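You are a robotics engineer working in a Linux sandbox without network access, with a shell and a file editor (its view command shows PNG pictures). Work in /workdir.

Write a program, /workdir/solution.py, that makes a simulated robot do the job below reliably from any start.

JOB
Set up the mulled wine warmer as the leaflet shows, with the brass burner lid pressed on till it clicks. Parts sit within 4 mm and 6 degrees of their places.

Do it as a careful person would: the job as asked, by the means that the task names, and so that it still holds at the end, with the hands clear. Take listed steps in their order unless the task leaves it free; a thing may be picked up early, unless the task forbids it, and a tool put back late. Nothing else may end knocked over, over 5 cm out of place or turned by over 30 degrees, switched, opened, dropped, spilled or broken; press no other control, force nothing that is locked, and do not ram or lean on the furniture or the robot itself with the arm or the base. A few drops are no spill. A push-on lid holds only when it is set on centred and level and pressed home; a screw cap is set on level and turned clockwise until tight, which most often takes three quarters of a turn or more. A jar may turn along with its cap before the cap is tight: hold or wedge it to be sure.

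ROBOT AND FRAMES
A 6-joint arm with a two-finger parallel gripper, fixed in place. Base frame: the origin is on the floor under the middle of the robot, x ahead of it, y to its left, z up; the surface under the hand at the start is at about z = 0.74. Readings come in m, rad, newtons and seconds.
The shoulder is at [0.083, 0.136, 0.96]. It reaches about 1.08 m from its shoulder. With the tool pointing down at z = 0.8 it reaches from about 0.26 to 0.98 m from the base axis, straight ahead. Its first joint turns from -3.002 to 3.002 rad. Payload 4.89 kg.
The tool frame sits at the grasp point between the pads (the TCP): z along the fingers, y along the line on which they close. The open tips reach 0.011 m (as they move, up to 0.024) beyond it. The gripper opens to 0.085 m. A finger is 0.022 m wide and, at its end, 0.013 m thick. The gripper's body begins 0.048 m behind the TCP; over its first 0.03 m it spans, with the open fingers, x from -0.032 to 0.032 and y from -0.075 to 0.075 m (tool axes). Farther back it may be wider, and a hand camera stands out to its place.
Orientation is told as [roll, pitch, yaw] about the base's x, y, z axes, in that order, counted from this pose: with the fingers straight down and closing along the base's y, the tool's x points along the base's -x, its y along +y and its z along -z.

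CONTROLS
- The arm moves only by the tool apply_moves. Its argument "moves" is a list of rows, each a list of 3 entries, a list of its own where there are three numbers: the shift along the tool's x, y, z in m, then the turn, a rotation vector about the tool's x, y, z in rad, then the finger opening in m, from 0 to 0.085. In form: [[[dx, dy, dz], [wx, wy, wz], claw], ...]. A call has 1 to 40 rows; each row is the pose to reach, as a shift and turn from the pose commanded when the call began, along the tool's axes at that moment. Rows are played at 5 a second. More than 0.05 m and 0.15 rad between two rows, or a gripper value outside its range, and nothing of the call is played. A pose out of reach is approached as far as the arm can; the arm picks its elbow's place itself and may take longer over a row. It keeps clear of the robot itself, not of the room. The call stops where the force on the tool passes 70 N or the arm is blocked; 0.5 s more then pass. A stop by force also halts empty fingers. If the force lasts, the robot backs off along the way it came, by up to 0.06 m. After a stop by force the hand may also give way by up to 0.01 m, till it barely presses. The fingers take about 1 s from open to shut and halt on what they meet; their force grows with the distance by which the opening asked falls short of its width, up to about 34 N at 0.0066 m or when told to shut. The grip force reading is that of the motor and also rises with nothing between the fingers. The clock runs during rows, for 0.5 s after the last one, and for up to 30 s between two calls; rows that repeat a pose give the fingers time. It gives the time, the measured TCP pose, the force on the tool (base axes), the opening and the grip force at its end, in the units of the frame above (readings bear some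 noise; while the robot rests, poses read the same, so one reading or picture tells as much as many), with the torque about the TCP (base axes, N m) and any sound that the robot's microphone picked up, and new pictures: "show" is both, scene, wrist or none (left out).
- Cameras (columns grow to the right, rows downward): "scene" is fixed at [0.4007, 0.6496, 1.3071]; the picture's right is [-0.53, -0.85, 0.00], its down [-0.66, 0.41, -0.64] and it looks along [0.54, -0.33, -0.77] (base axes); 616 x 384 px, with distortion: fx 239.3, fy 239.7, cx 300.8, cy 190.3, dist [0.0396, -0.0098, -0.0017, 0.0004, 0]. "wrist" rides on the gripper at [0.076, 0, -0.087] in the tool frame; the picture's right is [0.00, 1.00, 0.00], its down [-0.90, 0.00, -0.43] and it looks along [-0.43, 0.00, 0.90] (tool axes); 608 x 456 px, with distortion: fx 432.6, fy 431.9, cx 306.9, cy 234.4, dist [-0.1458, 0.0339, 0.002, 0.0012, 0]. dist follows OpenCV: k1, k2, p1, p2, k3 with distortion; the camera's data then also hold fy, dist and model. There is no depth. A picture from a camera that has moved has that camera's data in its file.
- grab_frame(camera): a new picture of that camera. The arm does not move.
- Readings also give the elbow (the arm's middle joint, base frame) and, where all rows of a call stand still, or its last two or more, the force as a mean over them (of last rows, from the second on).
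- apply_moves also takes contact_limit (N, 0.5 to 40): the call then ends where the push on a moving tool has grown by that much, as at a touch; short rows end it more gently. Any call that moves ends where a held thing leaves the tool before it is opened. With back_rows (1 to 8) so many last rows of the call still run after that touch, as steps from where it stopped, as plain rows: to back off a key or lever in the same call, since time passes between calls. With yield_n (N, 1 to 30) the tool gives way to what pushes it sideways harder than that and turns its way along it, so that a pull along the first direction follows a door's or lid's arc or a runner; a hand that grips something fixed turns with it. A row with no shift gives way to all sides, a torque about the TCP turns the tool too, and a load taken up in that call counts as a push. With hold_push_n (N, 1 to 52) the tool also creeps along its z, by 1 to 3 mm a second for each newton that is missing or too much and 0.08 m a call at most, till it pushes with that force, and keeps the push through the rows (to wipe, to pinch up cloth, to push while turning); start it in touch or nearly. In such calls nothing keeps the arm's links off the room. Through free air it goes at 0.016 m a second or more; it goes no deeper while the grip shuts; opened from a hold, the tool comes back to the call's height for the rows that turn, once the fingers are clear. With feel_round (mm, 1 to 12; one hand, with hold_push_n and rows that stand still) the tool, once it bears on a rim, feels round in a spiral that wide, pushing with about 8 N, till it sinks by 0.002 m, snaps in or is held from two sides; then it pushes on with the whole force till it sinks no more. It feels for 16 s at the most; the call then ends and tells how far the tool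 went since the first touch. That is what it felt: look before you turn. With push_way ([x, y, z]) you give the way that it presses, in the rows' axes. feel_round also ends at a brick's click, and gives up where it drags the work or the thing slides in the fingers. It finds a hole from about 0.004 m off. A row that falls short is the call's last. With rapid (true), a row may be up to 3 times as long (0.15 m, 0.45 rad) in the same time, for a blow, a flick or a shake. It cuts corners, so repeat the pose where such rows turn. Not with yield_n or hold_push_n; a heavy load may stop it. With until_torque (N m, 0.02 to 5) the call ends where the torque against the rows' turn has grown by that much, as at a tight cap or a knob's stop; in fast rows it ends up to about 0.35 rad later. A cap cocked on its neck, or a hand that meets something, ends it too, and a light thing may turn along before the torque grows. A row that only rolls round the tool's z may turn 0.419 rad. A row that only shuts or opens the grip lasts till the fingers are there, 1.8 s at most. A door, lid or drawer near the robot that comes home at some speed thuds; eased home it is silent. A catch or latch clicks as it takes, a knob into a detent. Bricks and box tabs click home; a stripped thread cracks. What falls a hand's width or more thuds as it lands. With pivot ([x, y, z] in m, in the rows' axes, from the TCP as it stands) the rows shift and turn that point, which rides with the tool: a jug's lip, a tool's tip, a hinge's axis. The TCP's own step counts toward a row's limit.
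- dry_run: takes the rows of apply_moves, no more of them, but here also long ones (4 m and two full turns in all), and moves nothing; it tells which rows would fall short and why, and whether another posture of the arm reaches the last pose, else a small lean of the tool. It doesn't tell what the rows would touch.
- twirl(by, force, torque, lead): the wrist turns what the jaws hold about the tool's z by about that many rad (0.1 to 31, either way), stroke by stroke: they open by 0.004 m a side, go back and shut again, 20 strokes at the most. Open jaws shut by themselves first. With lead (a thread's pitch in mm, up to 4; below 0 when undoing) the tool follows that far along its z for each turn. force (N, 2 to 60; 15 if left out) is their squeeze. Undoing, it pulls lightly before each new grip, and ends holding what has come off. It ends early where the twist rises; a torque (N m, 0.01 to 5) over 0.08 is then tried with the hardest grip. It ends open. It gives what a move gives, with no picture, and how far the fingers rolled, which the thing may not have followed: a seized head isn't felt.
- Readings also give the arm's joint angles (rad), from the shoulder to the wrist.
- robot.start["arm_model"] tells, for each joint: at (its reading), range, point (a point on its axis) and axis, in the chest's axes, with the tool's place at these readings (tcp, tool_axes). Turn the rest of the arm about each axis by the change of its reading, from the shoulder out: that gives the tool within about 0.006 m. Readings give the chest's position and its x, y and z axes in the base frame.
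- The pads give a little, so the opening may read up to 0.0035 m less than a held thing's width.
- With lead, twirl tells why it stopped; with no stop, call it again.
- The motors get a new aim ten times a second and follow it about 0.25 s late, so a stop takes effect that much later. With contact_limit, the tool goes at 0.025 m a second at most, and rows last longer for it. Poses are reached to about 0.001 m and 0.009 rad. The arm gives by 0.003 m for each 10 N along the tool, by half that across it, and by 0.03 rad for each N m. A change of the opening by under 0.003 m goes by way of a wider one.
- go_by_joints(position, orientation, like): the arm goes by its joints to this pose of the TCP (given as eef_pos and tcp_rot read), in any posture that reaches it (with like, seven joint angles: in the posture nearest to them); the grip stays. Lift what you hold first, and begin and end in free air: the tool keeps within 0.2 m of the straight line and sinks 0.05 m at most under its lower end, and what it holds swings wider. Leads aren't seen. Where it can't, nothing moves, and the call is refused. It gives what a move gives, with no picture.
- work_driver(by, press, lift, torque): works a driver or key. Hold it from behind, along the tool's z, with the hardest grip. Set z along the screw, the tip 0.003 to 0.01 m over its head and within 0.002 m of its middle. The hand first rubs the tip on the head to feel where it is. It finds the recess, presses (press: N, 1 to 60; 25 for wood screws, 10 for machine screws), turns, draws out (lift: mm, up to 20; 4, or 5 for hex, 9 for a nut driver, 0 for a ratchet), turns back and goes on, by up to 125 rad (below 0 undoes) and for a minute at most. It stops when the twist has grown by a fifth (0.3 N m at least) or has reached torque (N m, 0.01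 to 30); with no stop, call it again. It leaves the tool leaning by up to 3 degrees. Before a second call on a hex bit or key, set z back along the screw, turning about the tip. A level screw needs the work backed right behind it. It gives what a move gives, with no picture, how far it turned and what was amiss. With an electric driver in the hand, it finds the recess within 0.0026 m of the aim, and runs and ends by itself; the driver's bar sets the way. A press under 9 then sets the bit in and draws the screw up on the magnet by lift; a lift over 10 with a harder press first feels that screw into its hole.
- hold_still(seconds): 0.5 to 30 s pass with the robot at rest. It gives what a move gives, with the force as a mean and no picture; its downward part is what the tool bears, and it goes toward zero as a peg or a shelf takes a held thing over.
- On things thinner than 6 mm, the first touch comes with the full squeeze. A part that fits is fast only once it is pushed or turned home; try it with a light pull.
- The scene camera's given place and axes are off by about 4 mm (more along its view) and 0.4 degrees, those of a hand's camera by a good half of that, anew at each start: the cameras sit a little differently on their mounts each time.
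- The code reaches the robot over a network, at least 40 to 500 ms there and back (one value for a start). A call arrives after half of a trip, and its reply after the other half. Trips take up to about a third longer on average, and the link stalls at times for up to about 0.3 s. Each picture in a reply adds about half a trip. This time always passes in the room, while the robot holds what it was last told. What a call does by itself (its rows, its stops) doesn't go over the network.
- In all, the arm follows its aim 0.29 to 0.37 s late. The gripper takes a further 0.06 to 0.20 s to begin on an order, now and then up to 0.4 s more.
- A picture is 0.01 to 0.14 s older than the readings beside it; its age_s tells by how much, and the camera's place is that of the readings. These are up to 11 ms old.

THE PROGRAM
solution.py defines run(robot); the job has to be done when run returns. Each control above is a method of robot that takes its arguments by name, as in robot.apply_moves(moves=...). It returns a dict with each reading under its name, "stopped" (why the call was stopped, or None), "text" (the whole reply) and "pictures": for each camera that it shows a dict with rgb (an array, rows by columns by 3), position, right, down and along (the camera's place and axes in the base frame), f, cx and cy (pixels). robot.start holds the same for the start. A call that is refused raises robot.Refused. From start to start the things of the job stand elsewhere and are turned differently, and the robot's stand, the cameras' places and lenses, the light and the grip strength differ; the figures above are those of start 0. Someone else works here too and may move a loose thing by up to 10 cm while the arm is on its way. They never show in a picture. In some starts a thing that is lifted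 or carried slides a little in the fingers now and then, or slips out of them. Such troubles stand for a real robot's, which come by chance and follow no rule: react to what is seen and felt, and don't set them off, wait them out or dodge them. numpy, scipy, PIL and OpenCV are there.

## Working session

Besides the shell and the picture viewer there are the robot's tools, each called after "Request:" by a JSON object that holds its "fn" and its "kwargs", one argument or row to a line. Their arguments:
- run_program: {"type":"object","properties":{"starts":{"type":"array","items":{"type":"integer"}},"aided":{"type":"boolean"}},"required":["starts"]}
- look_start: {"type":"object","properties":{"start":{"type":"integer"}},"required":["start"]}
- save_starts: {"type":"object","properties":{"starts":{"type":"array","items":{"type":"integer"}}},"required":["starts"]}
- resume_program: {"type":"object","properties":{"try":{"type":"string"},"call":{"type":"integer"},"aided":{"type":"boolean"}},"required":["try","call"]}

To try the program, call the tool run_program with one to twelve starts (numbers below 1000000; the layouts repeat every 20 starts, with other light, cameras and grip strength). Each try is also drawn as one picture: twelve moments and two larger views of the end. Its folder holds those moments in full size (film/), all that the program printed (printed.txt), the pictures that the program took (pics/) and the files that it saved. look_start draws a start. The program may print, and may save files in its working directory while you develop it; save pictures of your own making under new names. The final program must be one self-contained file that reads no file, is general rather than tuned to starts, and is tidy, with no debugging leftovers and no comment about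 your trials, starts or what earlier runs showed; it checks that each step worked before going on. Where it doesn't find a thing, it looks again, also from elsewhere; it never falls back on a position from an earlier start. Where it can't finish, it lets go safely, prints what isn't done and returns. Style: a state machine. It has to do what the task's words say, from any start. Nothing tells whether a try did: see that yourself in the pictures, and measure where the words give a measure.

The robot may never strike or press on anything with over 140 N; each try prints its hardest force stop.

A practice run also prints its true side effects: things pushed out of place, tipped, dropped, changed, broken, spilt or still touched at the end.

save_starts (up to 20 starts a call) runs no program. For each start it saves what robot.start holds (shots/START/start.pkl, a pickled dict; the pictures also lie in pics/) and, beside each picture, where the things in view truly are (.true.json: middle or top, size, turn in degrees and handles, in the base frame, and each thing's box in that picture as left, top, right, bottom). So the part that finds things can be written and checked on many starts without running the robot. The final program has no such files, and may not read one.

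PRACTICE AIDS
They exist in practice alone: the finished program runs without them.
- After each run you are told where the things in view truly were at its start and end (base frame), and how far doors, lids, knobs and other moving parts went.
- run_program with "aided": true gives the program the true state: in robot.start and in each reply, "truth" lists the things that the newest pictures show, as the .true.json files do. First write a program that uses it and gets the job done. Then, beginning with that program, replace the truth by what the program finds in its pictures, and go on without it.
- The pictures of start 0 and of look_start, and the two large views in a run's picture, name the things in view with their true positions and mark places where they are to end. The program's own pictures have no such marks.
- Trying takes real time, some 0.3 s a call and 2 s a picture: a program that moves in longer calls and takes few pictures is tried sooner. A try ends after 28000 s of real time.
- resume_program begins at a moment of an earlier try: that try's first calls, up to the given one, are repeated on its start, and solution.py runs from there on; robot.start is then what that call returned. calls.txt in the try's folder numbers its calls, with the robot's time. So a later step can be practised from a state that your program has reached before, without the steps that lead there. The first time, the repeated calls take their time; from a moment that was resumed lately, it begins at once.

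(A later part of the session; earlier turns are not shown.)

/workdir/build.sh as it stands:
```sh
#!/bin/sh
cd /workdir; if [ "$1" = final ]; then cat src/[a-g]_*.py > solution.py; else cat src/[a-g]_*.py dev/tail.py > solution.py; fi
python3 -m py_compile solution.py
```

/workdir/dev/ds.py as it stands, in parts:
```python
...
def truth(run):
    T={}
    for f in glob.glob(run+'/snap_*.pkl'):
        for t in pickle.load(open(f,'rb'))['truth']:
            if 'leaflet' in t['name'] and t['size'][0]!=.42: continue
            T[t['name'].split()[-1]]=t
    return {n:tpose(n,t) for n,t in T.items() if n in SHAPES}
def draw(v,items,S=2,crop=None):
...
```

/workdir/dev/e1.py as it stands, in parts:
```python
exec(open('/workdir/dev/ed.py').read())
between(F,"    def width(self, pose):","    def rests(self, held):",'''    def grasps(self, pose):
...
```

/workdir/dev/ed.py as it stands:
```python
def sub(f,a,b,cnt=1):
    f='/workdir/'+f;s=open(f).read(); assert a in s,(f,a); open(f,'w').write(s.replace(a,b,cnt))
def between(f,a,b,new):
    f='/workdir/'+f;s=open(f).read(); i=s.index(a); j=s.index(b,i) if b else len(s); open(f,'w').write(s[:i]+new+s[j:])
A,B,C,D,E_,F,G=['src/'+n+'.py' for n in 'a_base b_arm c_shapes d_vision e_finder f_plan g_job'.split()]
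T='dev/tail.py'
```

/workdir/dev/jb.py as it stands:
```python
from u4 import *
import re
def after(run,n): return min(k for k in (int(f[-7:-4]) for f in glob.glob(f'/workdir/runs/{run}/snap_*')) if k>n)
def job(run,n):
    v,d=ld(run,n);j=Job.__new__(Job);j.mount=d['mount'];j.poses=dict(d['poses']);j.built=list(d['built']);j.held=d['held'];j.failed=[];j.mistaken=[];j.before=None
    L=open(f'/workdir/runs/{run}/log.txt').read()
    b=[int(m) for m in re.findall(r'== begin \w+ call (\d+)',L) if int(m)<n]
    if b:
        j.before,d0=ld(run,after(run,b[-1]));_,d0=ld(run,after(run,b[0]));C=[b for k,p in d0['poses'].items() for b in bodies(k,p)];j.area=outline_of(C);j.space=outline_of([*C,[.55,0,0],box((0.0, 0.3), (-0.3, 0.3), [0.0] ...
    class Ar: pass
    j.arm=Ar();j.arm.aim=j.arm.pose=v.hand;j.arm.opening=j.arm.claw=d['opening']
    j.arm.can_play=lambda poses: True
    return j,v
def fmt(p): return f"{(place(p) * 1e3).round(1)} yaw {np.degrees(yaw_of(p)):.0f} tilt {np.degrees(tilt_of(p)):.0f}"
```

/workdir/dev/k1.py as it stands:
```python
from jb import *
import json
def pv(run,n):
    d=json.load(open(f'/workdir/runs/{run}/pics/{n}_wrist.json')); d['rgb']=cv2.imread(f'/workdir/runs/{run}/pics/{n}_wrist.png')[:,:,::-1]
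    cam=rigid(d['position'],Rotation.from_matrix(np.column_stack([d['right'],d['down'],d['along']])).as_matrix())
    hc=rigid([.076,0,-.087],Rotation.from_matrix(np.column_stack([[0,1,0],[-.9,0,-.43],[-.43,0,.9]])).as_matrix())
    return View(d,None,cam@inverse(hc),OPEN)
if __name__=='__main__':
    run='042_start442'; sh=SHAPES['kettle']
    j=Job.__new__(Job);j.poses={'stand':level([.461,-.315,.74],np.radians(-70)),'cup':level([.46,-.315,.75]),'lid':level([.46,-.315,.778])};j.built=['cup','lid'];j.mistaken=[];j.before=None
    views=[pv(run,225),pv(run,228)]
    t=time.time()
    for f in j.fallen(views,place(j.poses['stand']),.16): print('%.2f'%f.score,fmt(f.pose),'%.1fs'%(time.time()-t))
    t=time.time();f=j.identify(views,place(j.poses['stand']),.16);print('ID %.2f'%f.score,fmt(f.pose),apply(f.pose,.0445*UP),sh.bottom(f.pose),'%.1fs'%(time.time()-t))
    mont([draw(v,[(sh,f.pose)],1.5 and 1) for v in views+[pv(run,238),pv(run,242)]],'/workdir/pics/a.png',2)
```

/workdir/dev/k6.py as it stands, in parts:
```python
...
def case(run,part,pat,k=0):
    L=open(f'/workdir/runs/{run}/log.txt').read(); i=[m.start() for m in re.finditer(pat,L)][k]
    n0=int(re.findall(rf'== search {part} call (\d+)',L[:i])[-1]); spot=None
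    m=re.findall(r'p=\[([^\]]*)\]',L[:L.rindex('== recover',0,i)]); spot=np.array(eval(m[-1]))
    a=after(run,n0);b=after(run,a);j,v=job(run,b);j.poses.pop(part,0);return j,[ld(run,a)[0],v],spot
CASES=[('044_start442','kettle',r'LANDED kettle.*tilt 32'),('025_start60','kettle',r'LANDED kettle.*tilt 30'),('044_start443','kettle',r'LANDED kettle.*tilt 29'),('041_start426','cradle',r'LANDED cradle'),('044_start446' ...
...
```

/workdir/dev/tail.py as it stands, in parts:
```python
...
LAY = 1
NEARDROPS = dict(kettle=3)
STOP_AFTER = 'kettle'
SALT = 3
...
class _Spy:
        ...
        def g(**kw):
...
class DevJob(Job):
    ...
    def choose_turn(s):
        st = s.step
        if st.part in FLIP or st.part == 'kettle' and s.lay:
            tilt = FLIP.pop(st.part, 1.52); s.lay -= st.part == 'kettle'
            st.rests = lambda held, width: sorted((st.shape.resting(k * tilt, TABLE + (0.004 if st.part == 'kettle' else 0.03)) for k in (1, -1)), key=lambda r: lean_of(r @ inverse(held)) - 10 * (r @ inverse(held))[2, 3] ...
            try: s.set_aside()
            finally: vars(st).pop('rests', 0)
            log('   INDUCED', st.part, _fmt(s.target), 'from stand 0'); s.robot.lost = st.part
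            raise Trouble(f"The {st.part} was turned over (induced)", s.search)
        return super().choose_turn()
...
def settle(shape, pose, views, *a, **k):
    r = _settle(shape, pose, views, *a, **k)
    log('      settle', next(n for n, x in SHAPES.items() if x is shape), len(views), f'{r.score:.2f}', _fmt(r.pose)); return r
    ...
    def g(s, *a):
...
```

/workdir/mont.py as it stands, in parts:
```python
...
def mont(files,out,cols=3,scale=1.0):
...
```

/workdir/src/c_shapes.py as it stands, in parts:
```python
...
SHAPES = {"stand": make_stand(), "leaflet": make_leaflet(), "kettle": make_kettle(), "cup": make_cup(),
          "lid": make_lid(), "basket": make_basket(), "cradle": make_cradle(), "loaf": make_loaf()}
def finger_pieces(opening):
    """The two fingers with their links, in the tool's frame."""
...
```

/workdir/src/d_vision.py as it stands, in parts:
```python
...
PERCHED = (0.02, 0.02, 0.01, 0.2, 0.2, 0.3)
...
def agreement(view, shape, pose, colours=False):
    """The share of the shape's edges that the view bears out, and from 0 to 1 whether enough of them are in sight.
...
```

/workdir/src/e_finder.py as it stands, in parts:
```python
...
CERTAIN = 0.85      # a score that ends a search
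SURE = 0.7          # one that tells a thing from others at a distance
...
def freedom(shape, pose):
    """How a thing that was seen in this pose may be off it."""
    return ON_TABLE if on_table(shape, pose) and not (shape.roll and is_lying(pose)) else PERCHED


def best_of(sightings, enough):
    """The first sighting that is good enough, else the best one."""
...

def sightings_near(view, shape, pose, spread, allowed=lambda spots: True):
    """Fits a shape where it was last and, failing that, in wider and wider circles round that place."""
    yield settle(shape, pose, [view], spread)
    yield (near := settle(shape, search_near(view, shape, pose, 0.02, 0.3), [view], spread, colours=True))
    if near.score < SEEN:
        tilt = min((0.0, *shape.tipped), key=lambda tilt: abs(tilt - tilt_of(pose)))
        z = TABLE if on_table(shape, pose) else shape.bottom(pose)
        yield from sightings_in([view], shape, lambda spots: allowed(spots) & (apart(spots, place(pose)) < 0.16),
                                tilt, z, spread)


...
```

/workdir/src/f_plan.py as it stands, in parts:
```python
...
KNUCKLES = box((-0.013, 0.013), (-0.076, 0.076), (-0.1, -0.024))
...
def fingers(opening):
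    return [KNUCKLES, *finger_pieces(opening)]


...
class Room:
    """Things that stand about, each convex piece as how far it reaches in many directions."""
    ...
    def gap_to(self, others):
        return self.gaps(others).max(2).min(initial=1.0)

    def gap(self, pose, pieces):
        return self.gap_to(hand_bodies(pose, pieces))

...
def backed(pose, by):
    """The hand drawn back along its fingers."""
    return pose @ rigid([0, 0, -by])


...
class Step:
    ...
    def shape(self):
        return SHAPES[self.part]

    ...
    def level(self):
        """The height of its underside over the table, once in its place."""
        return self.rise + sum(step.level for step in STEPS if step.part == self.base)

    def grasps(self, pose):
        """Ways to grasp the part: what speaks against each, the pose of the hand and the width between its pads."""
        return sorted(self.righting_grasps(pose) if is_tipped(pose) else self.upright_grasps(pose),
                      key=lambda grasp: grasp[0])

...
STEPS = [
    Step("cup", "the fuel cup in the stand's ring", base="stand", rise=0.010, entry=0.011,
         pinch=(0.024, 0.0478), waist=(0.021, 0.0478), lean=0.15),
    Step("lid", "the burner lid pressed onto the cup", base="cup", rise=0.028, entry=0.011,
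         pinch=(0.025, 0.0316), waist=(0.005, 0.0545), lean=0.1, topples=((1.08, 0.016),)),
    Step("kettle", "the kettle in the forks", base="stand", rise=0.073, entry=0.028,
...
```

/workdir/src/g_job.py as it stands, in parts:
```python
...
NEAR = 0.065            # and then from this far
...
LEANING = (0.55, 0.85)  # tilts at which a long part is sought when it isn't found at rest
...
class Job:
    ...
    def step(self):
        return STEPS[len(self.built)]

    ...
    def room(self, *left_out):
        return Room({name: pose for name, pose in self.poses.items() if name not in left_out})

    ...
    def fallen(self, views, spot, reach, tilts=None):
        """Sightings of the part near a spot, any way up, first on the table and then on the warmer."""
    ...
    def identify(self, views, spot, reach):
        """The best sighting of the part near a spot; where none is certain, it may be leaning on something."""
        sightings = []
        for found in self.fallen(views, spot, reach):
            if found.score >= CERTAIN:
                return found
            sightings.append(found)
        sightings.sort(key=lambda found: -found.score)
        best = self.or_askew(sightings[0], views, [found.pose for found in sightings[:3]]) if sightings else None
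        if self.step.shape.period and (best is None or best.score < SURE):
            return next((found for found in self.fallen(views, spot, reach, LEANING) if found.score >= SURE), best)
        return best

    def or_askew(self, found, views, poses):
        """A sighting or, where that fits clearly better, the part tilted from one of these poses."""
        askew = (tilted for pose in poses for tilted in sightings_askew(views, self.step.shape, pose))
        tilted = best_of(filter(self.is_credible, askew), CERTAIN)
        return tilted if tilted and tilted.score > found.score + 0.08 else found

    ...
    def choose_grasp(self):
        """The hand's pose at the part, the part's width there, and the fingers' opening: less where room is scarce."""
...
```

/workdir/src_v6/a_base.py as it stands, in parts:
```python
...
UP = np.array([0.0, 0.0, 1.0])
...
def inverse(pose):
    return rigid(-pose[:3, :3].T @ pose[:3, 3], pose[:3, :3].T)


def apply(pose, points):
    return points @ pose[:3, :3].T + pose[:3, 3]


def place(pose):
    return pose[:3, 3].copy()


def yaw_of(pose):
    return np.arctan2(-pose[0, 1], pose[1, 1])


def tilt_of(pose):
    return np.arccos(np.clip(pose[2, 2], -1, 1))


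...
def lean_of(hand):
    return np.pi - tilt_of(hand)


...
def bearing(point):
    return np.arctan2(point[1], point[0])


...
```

```bash
cd /workdir/runs; awk '/LANDED kettle \[0.451/{f=1} f{print} /isn.t where it was/{if(f) exit}' 045_start440/log.txt | grep -vE "settle|DRY" | cut -c1-250 | head -60
```

```text
   LANDED kettle [0.451, 0.159, 0.808] foot 0.722 tilt 38
   #236 look
   #238 apply_moves n=21  t=423.7 p=[0.5282, 0.15, 1.0917] r=[-0.002, 0.002, 2.014] F=[-0.09, 0.0, -0.04] op=0.0851 g=0.1    
   #239 look
   FOUND kettle [479.9 155.8 772.8] yaw -28.7 tilt 39.0  TRUE [0.451, 0.159] foot 0.722 yaw 90.0 tilt 38
== approach kettle call 239 cpu 205
   GRASP kettle lean 0.41 roll -0.20 width 5.2 claw 29.2
   #242 apply_moves n=22  t=459.3 p=[0.3578, 0.2478, 0.9974] r=[-0.225, -0.346, 0.204] F=[0.8, 0.4, 0.3] op=0.0851 g=0.0    
   #243 look
   FOLLOW kettle True [479.5 153.7 771.4] yaw -29.4 tilt 37.6  TRUE [0.451, 0.159] foot 0.722 yaw 90.0 tilt 38
   #244 apply_moves n=5  t=463.8 p=[0.4077, 0.2305, 0.8833] r=[-0.235, -0.312, 0.197] F=[0.2, -0.7, 0.8] op=0.029 g=0.0    
   #245 look
   FOLLOW kettle True [480.6 153.5 772.8] yaw -28.8 tilt 39.2  TRUE [0.451, 0.159] foot 0.722 yaw 90.0 tilt 38
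== grasp kettle call 245 cpu 212
   #246 apply_moves n=15 {'contact_limit': 5} t=471.4 p=[0.4204, 0.2238, 0.8441] r=[-0.244, -0.328, 0.199] F=[-0.6, 0.4, -0.4] op=0.029 g=0.0  STOP stopped in row 11: the force on the tool changed by as much as was asked; the commanded pose now lies 
!! TROUBLE The fingers didn't get round the kettle
== back_off kettle call 246 cpu 212
   #247 apply_moves n=7 {'contact_limit': 15} t=474.9 p=[0.398, 0.2358, 0.9046] r=[-0.244, -0.33, 0.199] F=[-0.6, -0.1, -0.2] op=0.029 g=0.0    
== approach kettle call 247 cpu 212
   GRASP kettle lean 0.54 roll -0.07 width 5.2 claw 29.2
   #250 apply_moves n=9  t=477.8 p=[0.3674, 0.2587, 0.9902] r=[-0.091, -0.536, -0.04] F=[-0.22, 0.23, 0.14] op=0.0852 g=0.1    
   #251 look
   FOLLOW kettle True [479.3 154.2 773.9] yaw -22.7 tilt 38.4  TRUE [0.451, 0.156] foot 0.722 yaw 92.0 tilt 39
   #252 apply_moves n=5  t=482.4 p=[0.4026, 0.2229, 0.8836] r=[-0.126, -0.515, 0.084] F=[0.3, 0.0, -0.2] op=0.0294 g=0.0    
   #253 look
   FOLLOW kettle True [480.8 150.9 772.8] yaw -23.3 tilt 39.1  TRUE [0.451, 0.156] foot 0.722 yaw 92.0 tilt 39
== grasp kettle call 253 cpu 221
   #254 apply_moves n=15 {'contact_limit': 5} t=491.0 p=[0.4256, 0.2188, 0.8423] r=[-0.147, -0.518, 0.087] F=[-0.2, 0.7, 0.5] op=0.0294 g=0.1  STOP stopped in row 12: the force on the tool changed by as much as was asked; the commanded pose now lies 
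!! TROUBLE The fingers didn't get round the kettle
== back_off kettle call 254 cpu 221
   #255 apply_moves n=6 {'contact_limit': 15} t=494.4 p=[0.4002, 0.2311, 0.8985] r=[-0.156, -0.515, 0.092] F=[-0.2, 0.5, -0.1] op=0.0294 g=0.1    
   #256 apply_moves n=10 {'contact_limit': 15} t=497.1 p=[0.4007, 0.2316, 0.8984] r=[-0.009, 0.0, -0.075] F=[0.08, 0.46, 0.16] op=0.0294 g=0.1    
== approach kettle call 256 cpu 221
   GRASP kettle lean 0.38 roll 0.03 width 5.2 claw 29.2
   #259 apply_moves n=11  t=500.6 p=[0.38, 0.2286, 1.0117] r=[0.023, -0.384, -0.213] F=[0.17, 0.05, 0.31] op=0.0852 g=0.0    
   #260 look
   FOLLOW kettle False [477.1 149.4 776.6] yaw -33.9 tilt 43.2  TRUE [0.446, 0.16] foot 0.701 yaw 81.0 tilt 41
!! TROUBLE The kettle has moved
== approach kettle call 260 cpu 225
   GRASP kettle lean 0.75 roll -0.37 width 5.2 claw 29.2
   #263 apply_moves n=11  t=507.9 p=[0.3115, 0.2804, 0.947] r=[-0.48, -0.616, 0.286] F=[0.7, 1.1, 0.7] op=0.0852 g=0.0    
   #264 look
   FOLLOW kettle True [473.5 141.7 776.7] yaw -39.5 tilt 42.9  TRUE [0.446, 0.16] foot 0.701 yaw 81.0 tilt 41
   #265 apply_moves n=5  t=513.7 p=[0.4015, 0.2495, 0.8502] r=[-0.539, -0.551, 0.22] F=[0.2, 0.1, -0.3] op=0.0292 g=0.1    
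   #266 look
   FOLLOW kettle True [472.9 142.7 776. ] yaw -39.6 tilt 41.5  TRUE [0.446, 0.16] foot 0.701 yaw 81.0 tilt 41
== grasp kettle call 266 cpu 236
   #267 apply_moves n=14 {'contact_limit': 5} t=523.2 p=[0.4261, 0.2314, 0.8205] r=[-0.524, -0.548, 0.211] F=[-0.4, -0.9, 0.8] op=0.0292 g=0.1  STOP stopped in row 12: the force on the tool changed by as much as was asked; the commanded pose now lies
!! TROUBLE The fingers didn't get round the kettle
== back_off kettle call 267 cpu 236
   #268 apply_moves n=6 {'contact_limit': 15} t=526.7 p=[0.3905, 0.2571, 0.868] r=[-0.524, -0.548, 0.213] F=[-0.2, -1.2, 0.0] op=0.0292 g=0.0    
   #269 apply_moves n=12 {'contact_limit': 15} t=529.9 p=[0.3901, 0.2563, 0.8685] r=[0.002, 0.007, -0.248] F=[-0.07, 0.01, -0.2] op=0.0292 g=0.1    
== approach kettle call 269 cpu 236
   GRASP kettle lean 0.72 roll -0.26 width 5.2 claw 29.2
   #272 apply_moves n=12  t=533.6 p=[0.3453, 0.2954, 0.9578] r=[-0.334, -0.648, -0.078] F=[-0.05, -0.37, 0.27] op=0.0854 g=0.1    
   #273 look
!! TROUBLE The kettle isn't where it was
```

```bash
cd /workdir && cat > dev/k8.py <<'EOF'
from k1 import *
run='045_start440';st=STEPS[2];ims=[]
for n in (245,253,266):
    j,v=job(run,n);pose=j.poses['kettle'];h=backed(v.hand,-NEAR);rel=inverse(pose)@h
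    own=Room({'kettle':pose});oth=j.room('kettle')
    print(n,'rel lean %.2f'%lean_of(rel),'yaw',round(np.degrees(yaw_of(rel))),place(rel).round(3),'own: fingers %.1f knuckles %.1f palm %.1f'%(1e3*own.gap_to([apply(h,p) for p in finger_pieces(.0292)]),1e3*own.gap_to([apply(h,KNUCKLES)]),1e3*own.gap(h,[])),'others %.1f'%(1e3*oth.gap(h,fingers(.0292))))
    ims.append(draw(v,[(st.shape,pose)],1))
mont(ims,'/workdir/pics/a.png',3,.8)
pose=level([.5,0,.74]);own=Room({'kettle':pose})
for c,h,w in st.grasps(pose):
    if abs(h[1,3])>0 and h[1,3]>0 and h[0,0]<0: print('%.2f lean %.2f yaw %d'%(c,lean_of(h)*np.sign(h[0,2]),np.degrees(yaw_of(h))),'fingers %.1f knuckles %.1f palm %.1f'%(1e3*own.gap_to([apply(h,p) for p in finger_pieces(.0292)]),1e3*own.gap_to([apply(h,KNUCKLES)]),1e3*own.gap(h,[])))
EOF
cd dev && python3 k8.py
```

```text
245 rel lean 0.30 yaw 45 [-0.038  0.045  0.078] own: fingers 4.7 knuckles 15.6 palm 33.4 others 41.5
253 rel lean 0.14 yaw 30 [-0.026  0.052  0.074] own: fingers 6.6 knuckles 13.4 palm 33.8 others 53.8
266 rel lean 0.01 yaw 45 [-0.043  0.042  0.071] own: fingers 8.2 knuckles 6.6 palm 27.4 others 27.9
0.00 lean 0.00 yaw 45 fingers 11.2 knuckles 18.0 palm 37.8
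0.26 lean 0.00 yaw 29 fingers 11.1 knuckles 18.0 palm 42.0
0.30 lean 0.15 yaw 45 fingers 9.1 knuckles 16.9 palm 29.3
0.30 lean -0.15 yaw 45 fingers 9.1 knuckles 16.9 palm 36.7
0.52 lean 0.00 yaw 14 fingers 11.0 knuckles 18.0 palm 42.0
0.56 lean 0.15 yaw 29 fingers 8.9 knuckles 16.9 palm 36.5
0.56 lean -0.15 yaw 29 fingers 9.0 knuckles 16.9 palm 36.7
0.60 lean 0.30 yaw 45 fingers 6.4 knuckles 15.0 palm 21.2
0.60 lean -0.30 yaw 45 fingers 6.4 knuckles 15.0 palm 30.2
0.79 lean 0.00 yaw 0 fingers 11.0 knuckles 18.0 palm 42.0
0.82 lean 0.15 yaw 14 fingers 8.7 knuckles 16.9 palm 36.7
0.82 lean -0.15 yaw 14 fingers 8.8 knuckles 16.9 palm 36.7
0.86 lean 0.30 yaw 29 fingers 6.3 knuckles 15.0 palm 27.3
0.86 lean -0.30 yaw 29 fingers 6.7 knuckles 15.0 palm 30.2
1.05 lean 0.00 yaw -15 fingers 11.0 knuckles 18.0 palm 42.0
1.09 lean 0.15 yaw 0 fingers 8.7 knuckles 16.9 palm 36.7
1.09 lean -0.15 yaw 0 fingers 8.7 knuckles 16.9 palm 36.7
1.12 lean 0.30 yaw 14 fingers 6.2 knuckles 15.0 palm 30.2
1.12 lean -0.30 yaw 14 fingers 6.5 knuckles 15.0 palm 30.2
1.31 lean 0.00 yaw -30 fingers 11.1 knuckles 18.0 palm 42.0
1.35 lean 0.15 yaw -15 fingers 8.8 knuckles 16.9 palm 36.7
1.35 lean -0.15 yaw -15 fingers 8.7 knuckles 16.9 palm 36.7
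1.39 lean 0.30 yaw 0 fingers 6.3 knuckles 15.0 palm 30.2
1.39 lean -0.30 yaw 0 fingers 6.3 knuckles 15.0 palm 30.2
1.57 lean 0.00 yaw -45 fingers 11.2 knuckles 18.0 palm 37.8
1.61 lean 0.15 yaw -30 fingers 9.0 knuckles 16.9 palm 36.7
1.61 lean -0.15 yaw -30 fingers 8.9 knuckles 16.9 palm 36.5
1.65 lean 0.30 yaw -15 fingers 6.5 knuckles 15.0 palm 30.2
1.65 lean -0.30 yaw -15 fingers 6.2 knuckles 15.0 palm 30.2
1.87 lean 0.15 yaw -45 fingers 9.1 knuckles 16.9 palm 36.7
1.87 lean -0.15 yaw -45 fingers 9.1 knuckles 16.9 palm 29.3
1.90 lean 0.45 yaw 45 fingers 3.8 knuckles 12.5 palm 13.8
1.90 lean -0.45 yaw 45 fingers 3.8 knuckles 12.5 palm 22.8
1.91 lean 0.30 yaw -30 fingers 6.7 knuckles 15.0 palm 30.2
1.91 lean -0.30 yaw -30 fingers 6.3 knuckles 15.0 palm 27.3
2.16 lean 0.45 yaw 29 fingers 3.7 knuckles 12.5 palm 17.9
2.16 lean -0.45 yaw 29 fingers 4.0 knuckles 12.5 palm 22.8
2.17 lean 0.30 yaw -45 fingers 6.4 knuckles 15.0 palm 30.2
2.17 lean -0.30 yaw -45 fingers 6.4 knuckles 15.0 palm 21.2
2.20 lean 0.60 yaw 45 fingers 1.4 knuckles 9.3 palm 5.5
2.20 lean -0.60 yaw 45 fingers 1.4 knuckles 9.3 palm 19.7
2.42 lean 0.45 yaw 14 fingers 3.8 knuckles 12.5 palm 19.4
2.42 lean -0.45 yaw 14 fingers 4.3 knuckles 12.5 palm 22.8
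2.46 lean 0.60 yaw 29 fingers 1.4 knuckles 9.3 palm 8.3
2.46 lean -0.60 yaw 29 fingers 1.5 knuckles 9.3 palm 19.8
2.69 lean 0.45 yaw 0 fingers 4.0 knuckles 12.5 palm 22.8
2.69 lean -0.45 yaw 0 fingers 4.0 knuckles 12.5 palm 22.8
2.72 lean 0.60 yaw 14 fingers 1.5 knuckles 9.3 palm 6.6
2.72 lean -0.60 yaw 14 fingers 1.8 knuckles 9.3 palm 19.9
2.95 lean 0.45 yaw -15 fingers 4.3 knuckles 12.5 palm 22.8
2.95 lean -0.45 yaw -15 fingers 3.8 knuckles 12.5 palm 22.8
2.99 lean 0.60 yaw 0 fingers 2.3 knuckles 9.3 palm 20.0
2.99 lean -0.60 yaw 0 fingers 2.3 knuckles 9.3 palm 20.0
3.21 lean 0.45 yaw -30 fingers 4.0 knuckles 12.5 palm 22.8
3.21 lean -0.45 yaw -30 fingers 3.7 knuckles 12.5 palm 17.9
3.25 lean 0.60 yaw -15 fingers 1.8 knuckles 9.3 palm 19.9
3.25 lean -0.60 yaw -15 fingers 1.5 knuckles 9.3 palm 14.5
3.47 lean 0.45 yaw -45 fingers 3.8 knuckles 12.5 palm 22.8
3.47 lean -0.45 yaw -45 fingers 3.8 knuckles 12.5 palm 13.8
3.51 lean 0.60 yaw -30 fingers 1.5 knuckles 9.3 palm 19.8
3.51 lean -0.60 yaw -30 fingers 1.4 knuckles 9.3 palm 8.5
3.77 lean 0.60 yaw -45 fingers 1.4 knuckles 9.3 palm 19.7
3.77 lean -0.60 yaw -45 fingers 1.4 knuckles 9.3 palm 5.5
```

View /workdir/pics/a.png

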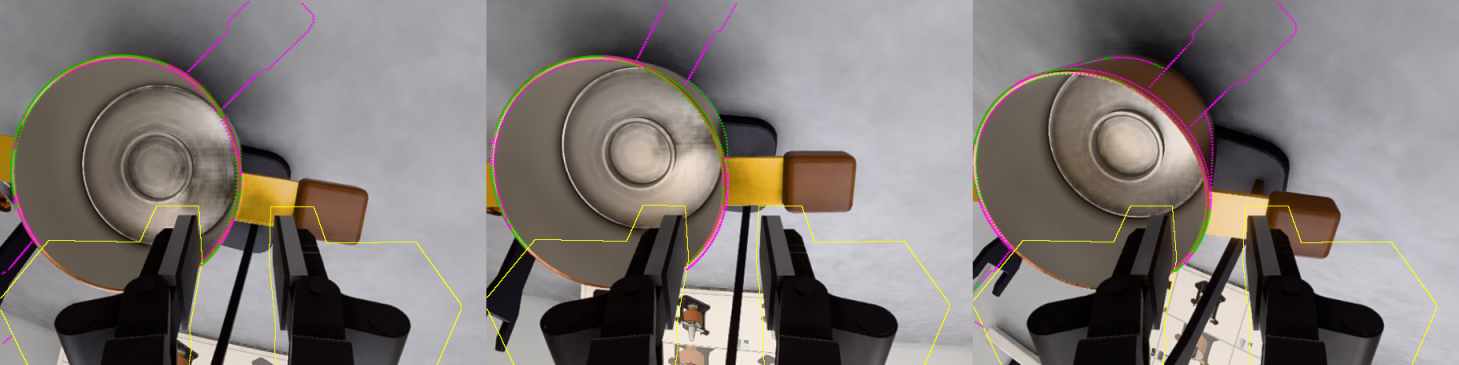

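```bash
cd /workdir && python3 - <<'EOF'
exec(open('/workdir/dev/ed.py').read())
between(G, "        sightings.sort(key=lambda found: -found.score)\n", "    def or_askew(", '''        if self.step.shape.period and all(found.score < SURE for found in sightings):
            sightings += islice((found for found in self.fallen(views, spot, reach, LEANING) if found.score >= SURE), 1)
        sightings.sort(key=lambda found: -found.score)
        return self.or_askew(sightings[0], views, [found.pose for found in sightings[:3]]) if sightings else None

''')
sub(T, "FLIP.pop(st.part, 1.52)", "FLIP.pop(st.part, 1.63)")
sub(T, "(0.004 if st.part == 'kettle' else 0.03)", "(0.002 if st.part == 'kettle' else 0.03)")
sub(T, "NEARDROPS = dict(kettle=3)", "NEARDROPS = dict(cradle=2)")
sub(T, "STOP_AFTER = 'kettle'", "STOP_AFTER = 'cradle'")
EOF
./build.sh
cat > dev/k9.py <<'EOF'
from k6 import *
C=[('045_start440','kettle',r'LANDED kettle.*tilt 38'),('045_start442','kettle',r'LANDED kettle.*tilt 40'),('045_start445','kettle',r'LANDED kettle.*tilt 39'),('045_start445','kettle',r'LANDED kettle.*tilt 41'),('045_start448','kettle',r'LANDED kettle.*tilt 38'),CASES[0],CASES[3]]
ims=[]
for run,part,pat in C[int(sys.argv[1])::2]:
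    j,views,spot=case(run,part,pat);T=views[0].truth.get(part) or views[1].truth[part];t=time.time()
    f=j.identify(views,spot,.16);print(run,T['tilt'],T['yaw'],'%.2f'%f.score,int(1e3*np.linalg.norm(apply(f.pose,T['size'][2]/2*UP)-T['centre'])),round(np.degrees(tilt_of(f.pose))),round(np.degrees(bearing(f.pose[:3,0]))),'%.0fs'%(time.time()-t))
    j.poses[part]=f.pose;g=j.choose_grasp();print('   grasp lean %.2f'%lean_of(g[0]),g[1:])
EOF
cd dev; python3 k9.py 0 > o0 2>&1 & python3 k9.py 1 > o1 2>&1; wait; cat o0 o1
```

```text
045_start440 38 90.0 0.79 1 39 -40 71s
   grasp lean 0.41 (0.0052, 0.0292)
045_start445 39 110.0 0.83 1 40 -70 70s
   grasp lean 0.69 (0.0052, 0.0292)
045_start448 38 -38.0 0.83 1 38 142 52s
   grasp lean 0.67 (0.0052, 0.0292)
041_start426 46 142.0 0.81 0 47 -38 63s
   grasp lean 0.82 (0.0547, 0.07869999999999999)
045_start442 40 111.0 0.76 1 40 111 69s
   grasp lean 0.70 (0.0052, 0.0292)
045_start445 41 115.0 0.80 0 42 115 75s
   grasp lean 0.73 (0.0052, 0.0292)
044_start442 32 113.0 0.78 1 32 -67 67s
   grasp lean 0.56 (0.0052, 0.0292)
```

```bash
cd /workdir/dev && cat > k10.py <<'EOF'
from k6 import *
j,views,spot=case('045_start440','kettle',r'LANDED kettle.*tilt 38');sh=SHAPES['kettle']
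S=[]
for f in j.fallen(views,spot,.16,LEANING):
    print('%.2f'%f.score,fmt(f.pose),round(np.degrees(bearing(f.pose[:3,0]))),[np.round(agreement(v,sh,f.pose,True),2) for v in views]);S.append(f)
    if len(S)>5: break
f=next(f for f in S if f.score>=SURE)
R=[settle(sh,f.pose@level(0*UP,s),views,PERCHED,colours=True) for s in np.arange(0,3.1,.1)];print([(round(r.score,2),round(np.degrees(bearing(r.pose[:3,0])))) for r in R])
mont([draw(v,[(sh,f.pose)],1) for v in views]+[draw(v,[(sh,best_of(R,1).pose)],1) for v in views],'/workdir/pics/a.png',2,.8)
EOF
python3 k10.py
```

```text
0.79 [479.9 155.8 772.8] yaw -29 tilt 39 -40 [array([0.69, 1.  ], dtype=float32), array([0.71, 1.  ], dtype=float32)]
0.88 [480.  155.5 773.1] yaw -85 tilt 39 -90 [array([0.82, 1.  ], dtype=float32), array([0.87, 1.  ], dtype=float32)]
0.88 [480.  155.5 773.2] yaw -85 tilt 39 -90 [array([0.82, 1.  ], dtype=float32), array([0.87, 1.  ], dtype=float32)]
0.30 [439.9 197.5 756. ] yaw 66 tilt 44 47 [array([0.11, 1.  ], dtype=float32), array([0.25, 1.  ], dtype=float32)]
0.87 [479.8 155.2 773.2] yaw -84 tilt 39 -90 [array([0.86, 1.  ], dtype=float32), array([0.87, 1.  ], dtype=float32)]
0.87 [479.8 155.3 773.2] yaw -84 tilt 39 -90 [array([0.86, 1.  ], dtype=float32), array([0.87, 1.  ], dtype=float32)]
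[(0.73, -41), (0.74, -33), (0.75, -28), (0.74, -20), (0.75, -13), (0.76, -5), (0.71, 5), (0.71, 10), (0.7, 15), (0.68, 24), (0.66, 30), (0.66, 36), (0.64, 41), (0.67, 48), (0.63, 51), (0.62, 58), (0.61, 65), (0.62, 67), (0.66, 73), (0.67, 76), (0.65, 81), (0.87, 90), (0.87, 90), (0.87, 90), (0.65, 99), (0.69, 104), (0.66, 108), (0.66, 112), (0.68, 120), (0.7, 124), (0.69, 130)]
```

View /workdir/pics/a.png

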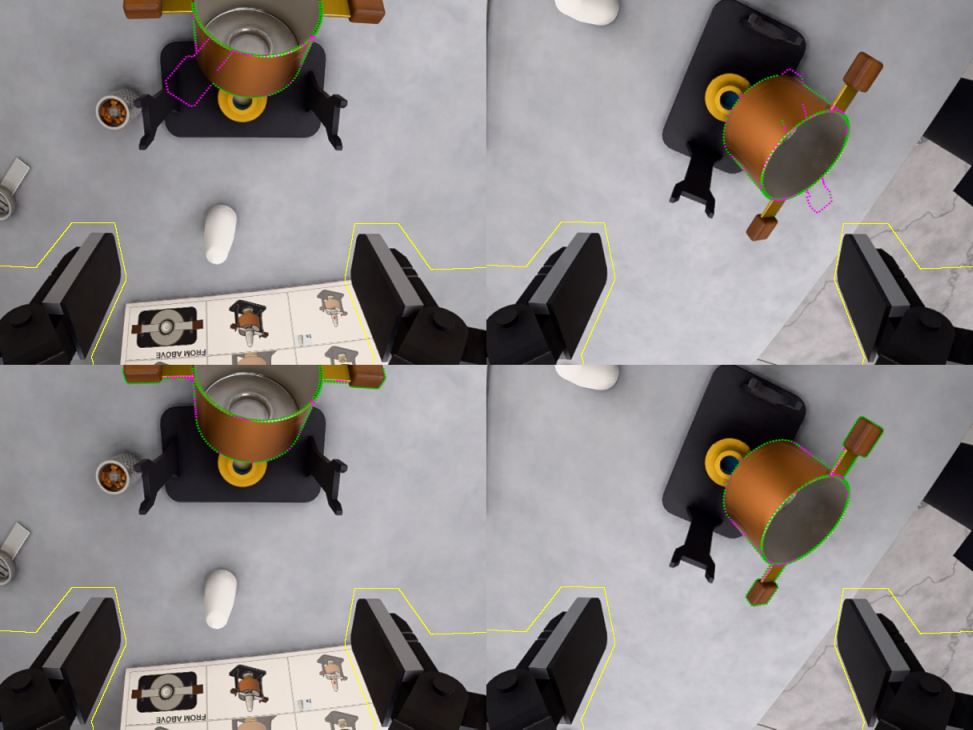

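```bash
cd /workdir && python3 - <<'EOF'
exec(open('/workdir/dev/ed.py').read())
sub(G, '''        sightings.sort(key=lambda found: -found.score)
        return self.or_askew(sightings[0], views, [found.pose for found in sightings[:3]]) if sightings else None
''', '''        if not sightings:
            return None
        sightings.sort(key=lambda found: -found.score)
        best = self.or_askew(sightings[0], views, [found.pose for found in sightings[:3]])
        return best_of(chain([best], sightings_spun(views, self.step.shape, best.pose)), CERTAIN)
''')
sub(E_, "def sightings_near(", '''def sightings_spun(views, shape, pose):
    """Fits a shape that isn't round at each turn about its own axis."""
    for spin in np.arange(0.12, shape.period, 0.12):
        yield settle(shape, pose @ level(0 * UP, spin), views, freedom(shape, pose), colours=True)


def sightings_near(''')
EOF
./build.sh; cd dev; python3 k9.py 0 > o0 2>&1 & python3 k9.py 1 > o1 2>&1; wait; cat /workdir/dev/o0 /workdir/dev/o1
```

```text
045_start440 38 90.0 0.87 1 39 90 68s
   grasp lean 0.56 (0.0052, 0.0292)
045_start445 39 110.0 0.85 1 39 -70 77s
   grasp lean 0.69 (0.0052, 0.0292)
045_start448 38 -38.0 0.85 1 38 -38 64s
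   grasp lean 0.66 (0.0052, 0.0292)
041_start426 46 142.0 0.81 0 47 -38 84s
   grasp lean 0.82 (0.0547, 0.07869999999999999)
045_start442 40 111.0 0.80 1 40 111 68s
   grasp lean 0.70 (0.0052, 0.0292)
045_start445 41 115.0 0.84 0 42 -65 82s
   grasp lean 0.73 (0.0052, 0.0292)
044_start442 32 113.0 0.78 1 32 -67 87s
   grasp lean 0.56 (0.0052, 0.0292)
```

Request:
{"fn": "run_program", "kwargs": {
  "starts": [441,444,447,449,450,451],
  "aided": true
}}

```text
start 441: the program ran to its end; ended at 962 s after 497 calls; force stops 0; side effects: ww cradle was dropped, not set down; picture: runs/046_start441/film.png
truly, at the start (base frame, m): iron warmer stand middle [0.675, 0.204, 0.825], turned 5.0 degrees; fuel cup middle [0.5, -0.049, 0.757], turned -176.0 degrees; copper kettle middle [0.632, 0.425, 0.784], turned -146.0 degrees; spice basket middle [0.694, -0.223, 0.769], turned 88.0 degrees; sugar cradle middle [0.73, 0.01, 0.748], turned -73.0 degrees; sugar loaf middle [0.78, -0.228, 0.791], turned 175.0 degrees; brass burner lid middle [0.615, -0.189, 0.751], turned -120.0 degrees
truly, at the end (base frame, m): iron warmer stand middle [0.675, 0.204, 0.825], turned 5.0 degrees; copper kettle middle [0.674, 0.205, 0.857], turned 5.0 degrees; spice basket middle [0.674, 0.205, 0.846], turned 128.0 degrees; sugar cradle middle [0.674, 0.204, 0.902], turned 5.0 degrees; sugar loaf middle [0.78, -0.228, 0.791], turned 175.0 degrees; leaflet middle [0.925, 0.092, 0.873], turned -87.0 degrees
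The kettle was turned over (induced).
The arm didn't get where it was sent.
The kettle was set down for a new hold.
The cradle isn't between the fingers.
The cradle has moved.
The cradle slipped (induced).
The cradle was set down for a new hold.
The cradle was set down for a new hold.
The cradle slipped (induced).
The mulled wine warmer is set up.

start 444: the program ran to its end; ended at 932 s after 465 calls; force stops 0; side effects: none; picture: runs/046_start444/film.png
truly, at the start (base frame, m): iron warmer stand middle [0.532, -0.439, 0.825], turned -149.0 degrees; fuel cup middle [0.356, -0.4, 0.757], turned -93.0 degrees; copper kettle middle [0.718, -0.223, 0.784], turned 87.0 degrees; spice basket middle [0.205, -0.44, 0.769], turned -16.0 degrees; sugar cradle middle [0.318, -0.592, 0.748], turned -146.0 degrees; sugar loaf middle [0.533, -0.816, 0.791], turned 83.0 degrees; brass burner lid middle [0.241, -0.761, 0.751], turned 84.0 degrees
truly, at the end (base frame, m): iron warmer stand middle [0.532, -0.439, 0.825], turned -149.0 degrees; copper kettle middle [0.532, -0.439, 0.857], turned 31.0 degrees; spice basket middle [0.53, -0.438, 0.846], turned 55.0 degrees; sugar cradle middle [0.532, -0.438, 0.902], turned 31.0 degrees; sugar loaf middle [0.533, -0.816, 0.791], turned 83.0 degrees; leaflet middle [0.766, -0.647, 0.873], turned -146.0 degrees
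The kettle slipped out of the fingers.
The cradle slipped (induced).
The cradle was set down for a new hold.
The cradle slipped out of the fingers.
The cradle slipped out of the fingers.
The cradle slipped (induced).
The cradle was set down for a new hold.
The mulled wine warmer is set up.

start 447: the program ran to its end; ended at 763 s after 400 calls; force stops 0; side effects: none; picture: runs/046_start447/film.png
truly, at the start (base frame, m): iron warmer stand middle [0.599, -0.243, 0.825], turned 70.0 degrees; fuel cup middle [0.405, -0.305, 0.757], turned -53.0 degrees; copper kettle middle [0.845, -0.135, 0.784], turned 112.0 degrees; spice basket middle [0.504, -0.611, 0.769], turned -162.0 degrees; sugar cradle middle [0.603, -0.509, 0.748], turned -168.0 degrees; sugar loaf middle [0.483, -0.708, 0.791], turned 50.0 degrees; brass burner lid middle [0.263, -0.465, 0.751], turned 55.0 degrees
truly, at the end (base frame, m): iron warmer stand middle [0.6, -0.243, 0.825], turned 70.0 degrees; copper kettle middle [0.6, -0.244, 0.857], turned 70.0 degrees; spice basket middle [0.6, -0.244, 0.846], turned -159.0 degrees; sugar cradle middle [0.599, -0.244, 0.902], turned -110.0 degrees; sugar loaf middle [0.483, -0.708, 0.791], turned 50.0 degrees
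The arm didn't get where it was sent.
The cradle slipped (induced).
The cradle was set down for a new hold.
The cradle was set down for a new hold.
The cradle slipped (induced).
The cradle was set down for a new hold.
The mulled wine warmer is set up.

start 449: the program ran to its end; ended at 981 s after 364 calls; force stops 0; side effects: none; picture: runs/046_start449/film.png
truly, at the start (base frame, m): iron warmer stand middle [0.551, -0.411, 0.825], turned 126.0 degrees; fuel cup middle [0.382, -0.425, 0.757], turned -40.0 degrees; copper kettle middle [0.774, -0.317, 0.784], turned -141.0 degrees; spice basket middle [0.37, -0.851, 0.769], turned -162.0 degrees; sugar cradle middle [0.424, -0.649, 0.748], turned -118.0 degrees; sugar loaf middle [0.353, -0.572, 0.791], turned -12.0 degrees; brass burner lid middle [0.472, -0.766, 0.751], turned -36.0 degrees
truly, at the end (base frame, m): iron warmer stand middle [0.551, -0.411, 0.825], turned 126.0 degrees; fuel cup middle [0.551, -0.411, 0.767], turned -1.0 degrees; copper kettle middle [0.55, -0.41, 0.857], turned -54.0 degrees; spice basket middle [0.55, -0.411, 0.846], turned -140.0 degrees; sugar cradle middle [0.495, -0.432, 0.758], turned -61.0 degrees; sugar loaf middle [0.353, -0.572, 0.791], turned -12.0 degrees; leaflet middle [0.795, -0.623, 0.873], turned -131.0 degrees
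The kettle was turned over (induced).
The kettle isn't between the fingers.
The kettle was set down for a new hold.
The fingers didn't get round the cradle.
The cradle has moved.
The cradle slipped (induced).
There is no room to grasp the cradle.
There is no room to grasp the cradle.
There is no room to grasp the cradle.
There is no room to grasp the cradle.
There is no room to grasp the cradle.
There is no room to grasp the cradle.
There is no room to grasp the cradle.
There is no room to grasp the cradle.
There is no room to grasp the cradle.
There is no room to grasp the cradle.
There is no room to grasp the cradle.
There is no room to grasp the cradle.
Not done: the sugar cradle across the kettle; the sugar loaf in the cradle.

start 450: the program ran to its end; ended at 853 s after 468 calls; force stops 0; side effects: none; picture: runs/046_start450/film.png
truly, at the start (base frame, m): iron warmer stand middle [0.481, -0.387, 0.825], turned 129.0 degrees; fuel cup middle [0.349, -0.563, 0.757], turned 142.0 degrees; copper kettle middle [0.739, -0.286, 0.784], turned -142.0 degrees; spice basket middle [0.489, -0.581, 0.769], turned 64.0 degrees; sugar cradle middle [0.252, -0.521, 0.748], turned 46.0 degrees; sugar loaf middle [0.619, -0.522, 0.791], turned -16.0 degrees; brass burner lid middle [0.286, -0.688, 0.751], turned 9.0 degrees
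truly, at the end (base frame, m): iron warmer stand middle [0.484, -0.385, 0.825], turned 129.0 degrees; copper kettle middle [0.486, -0.386, 0.857], turned -51.0 degrees; spice basket middle [0.487, -0.387, 0.846], turned 77.0 degrees; sugar cradle middle [0.487, -0.387, 0.902], turned 129.0 degrees; sugar loaf middle [0.619, -0.522, 0.791], turned -16.0 degrees
The kettle slipped out of the fingers.
The kettle was turned over (induced).
The kettle was set down for a new hold.
The cradle slipped (induced).
The fingers didn't shut on the cradle as they should.
The cradle was set down for a new hold.
The cradle slipped (induced).
The cradle was set down for a new hold.
The mulled wine warmer is set up.

start 451: the program ran to its end; ended at 1016 s after 507 calls; force stops 0; side effects: none; picture: runs/046_start451/film.png
truly, at the start (base frame, m): iron warmer stand middle [0.5, -0.247, 0.825], turned 154.0 degrees; fuel cup middle [0.709, -0.248, 0.757], turned 58.0 degrees; copper kettle middle [0.778, -0.076, 0.784], turned -2.0 degrees; spice basket middle [0.405, -0.375, 0.769], turned 105.0 degrees; sugar cradle middle [0.439, -0.617, 0.748], turned -106.0 degrees; sugar loaf middle [0.542, -0.48, 0.791], turned -33.0 degrees; brass burner lid middle [0.672, -0.343, 0.751], turned -91.0 degrees
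truly, at the end (base frame, m): iron warmer stand middle [0.5, -0.247, 0.825], turned 154.0 degrees; fuel cup middle [0.499, -0.247, 0.767], turned 12.0 degrees; copper kettle middle [0.5, -0.248, 0.857], turned 154.0 degrees; spice basket middle [0.5, -0.248, 0.846], turned 127.0 degrees; sugar cradle middle [0.501, -0.247, 0.902], turned -27.0 degrees; sugar loaf middle [0.542, -0.48, 0.791], turned -33.0 degrees
The kettle was turned over (induced).
The kettle slipped out of the fingers.
The kettle slipped out of the fingers.
The kettle was set down for a new hold.
The cradle slipped (induced).
The cradle was set down for a new hold.
The cradle slipped (induced).
The cradle was set down for a new hold.
The cradle slipped out of the fingers.
The mulled wine warmer is set up.
```

```bash
cd /workdir && ls && cat build.sh && wc -l src/*.py && ls runs 2>/dev/null | tail; ls -d */ 
```

```text
__pycache__
build.sh
dev
devlib.py
ex1.py
ex2.py
ex3.py
ex4.py
ex5.py
ex6.py
final_v5.py
final_v6.py
flip.py
lg.sh
mont.py
pics
runs
shots
solution.py
src
src_v1
src_v2
src_v3
src_v4
src_v5
src_v6
start0
#!/bin/sh
cd /workdir; if [ "$1" = final ]; then cat src/[a-g]_*.py > solution.py; else cat src/[a-g]_*.py dev/tail.py > solution.py; fi
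python3 -m py_compile solution.py
  120 src/a_base.py
  175 src/b_arm.py
  194 src/c_shapes.py
  368 src/d_vision.py
  125 src/e_finder.py
  236 src/f_plan.py
  679 src/g_job.py
 1897 total
045_start442
045_start445
045_start446
045_start448
046_start441
046_start444
046_start447
046_start449
046_start450
046_start451
__pycache__/
dev/
pics/
runs/
shots/
src/
src_v1/
src_v2/
src_v3/
src_v4/
src_v5/
src_v6/
start0/
```

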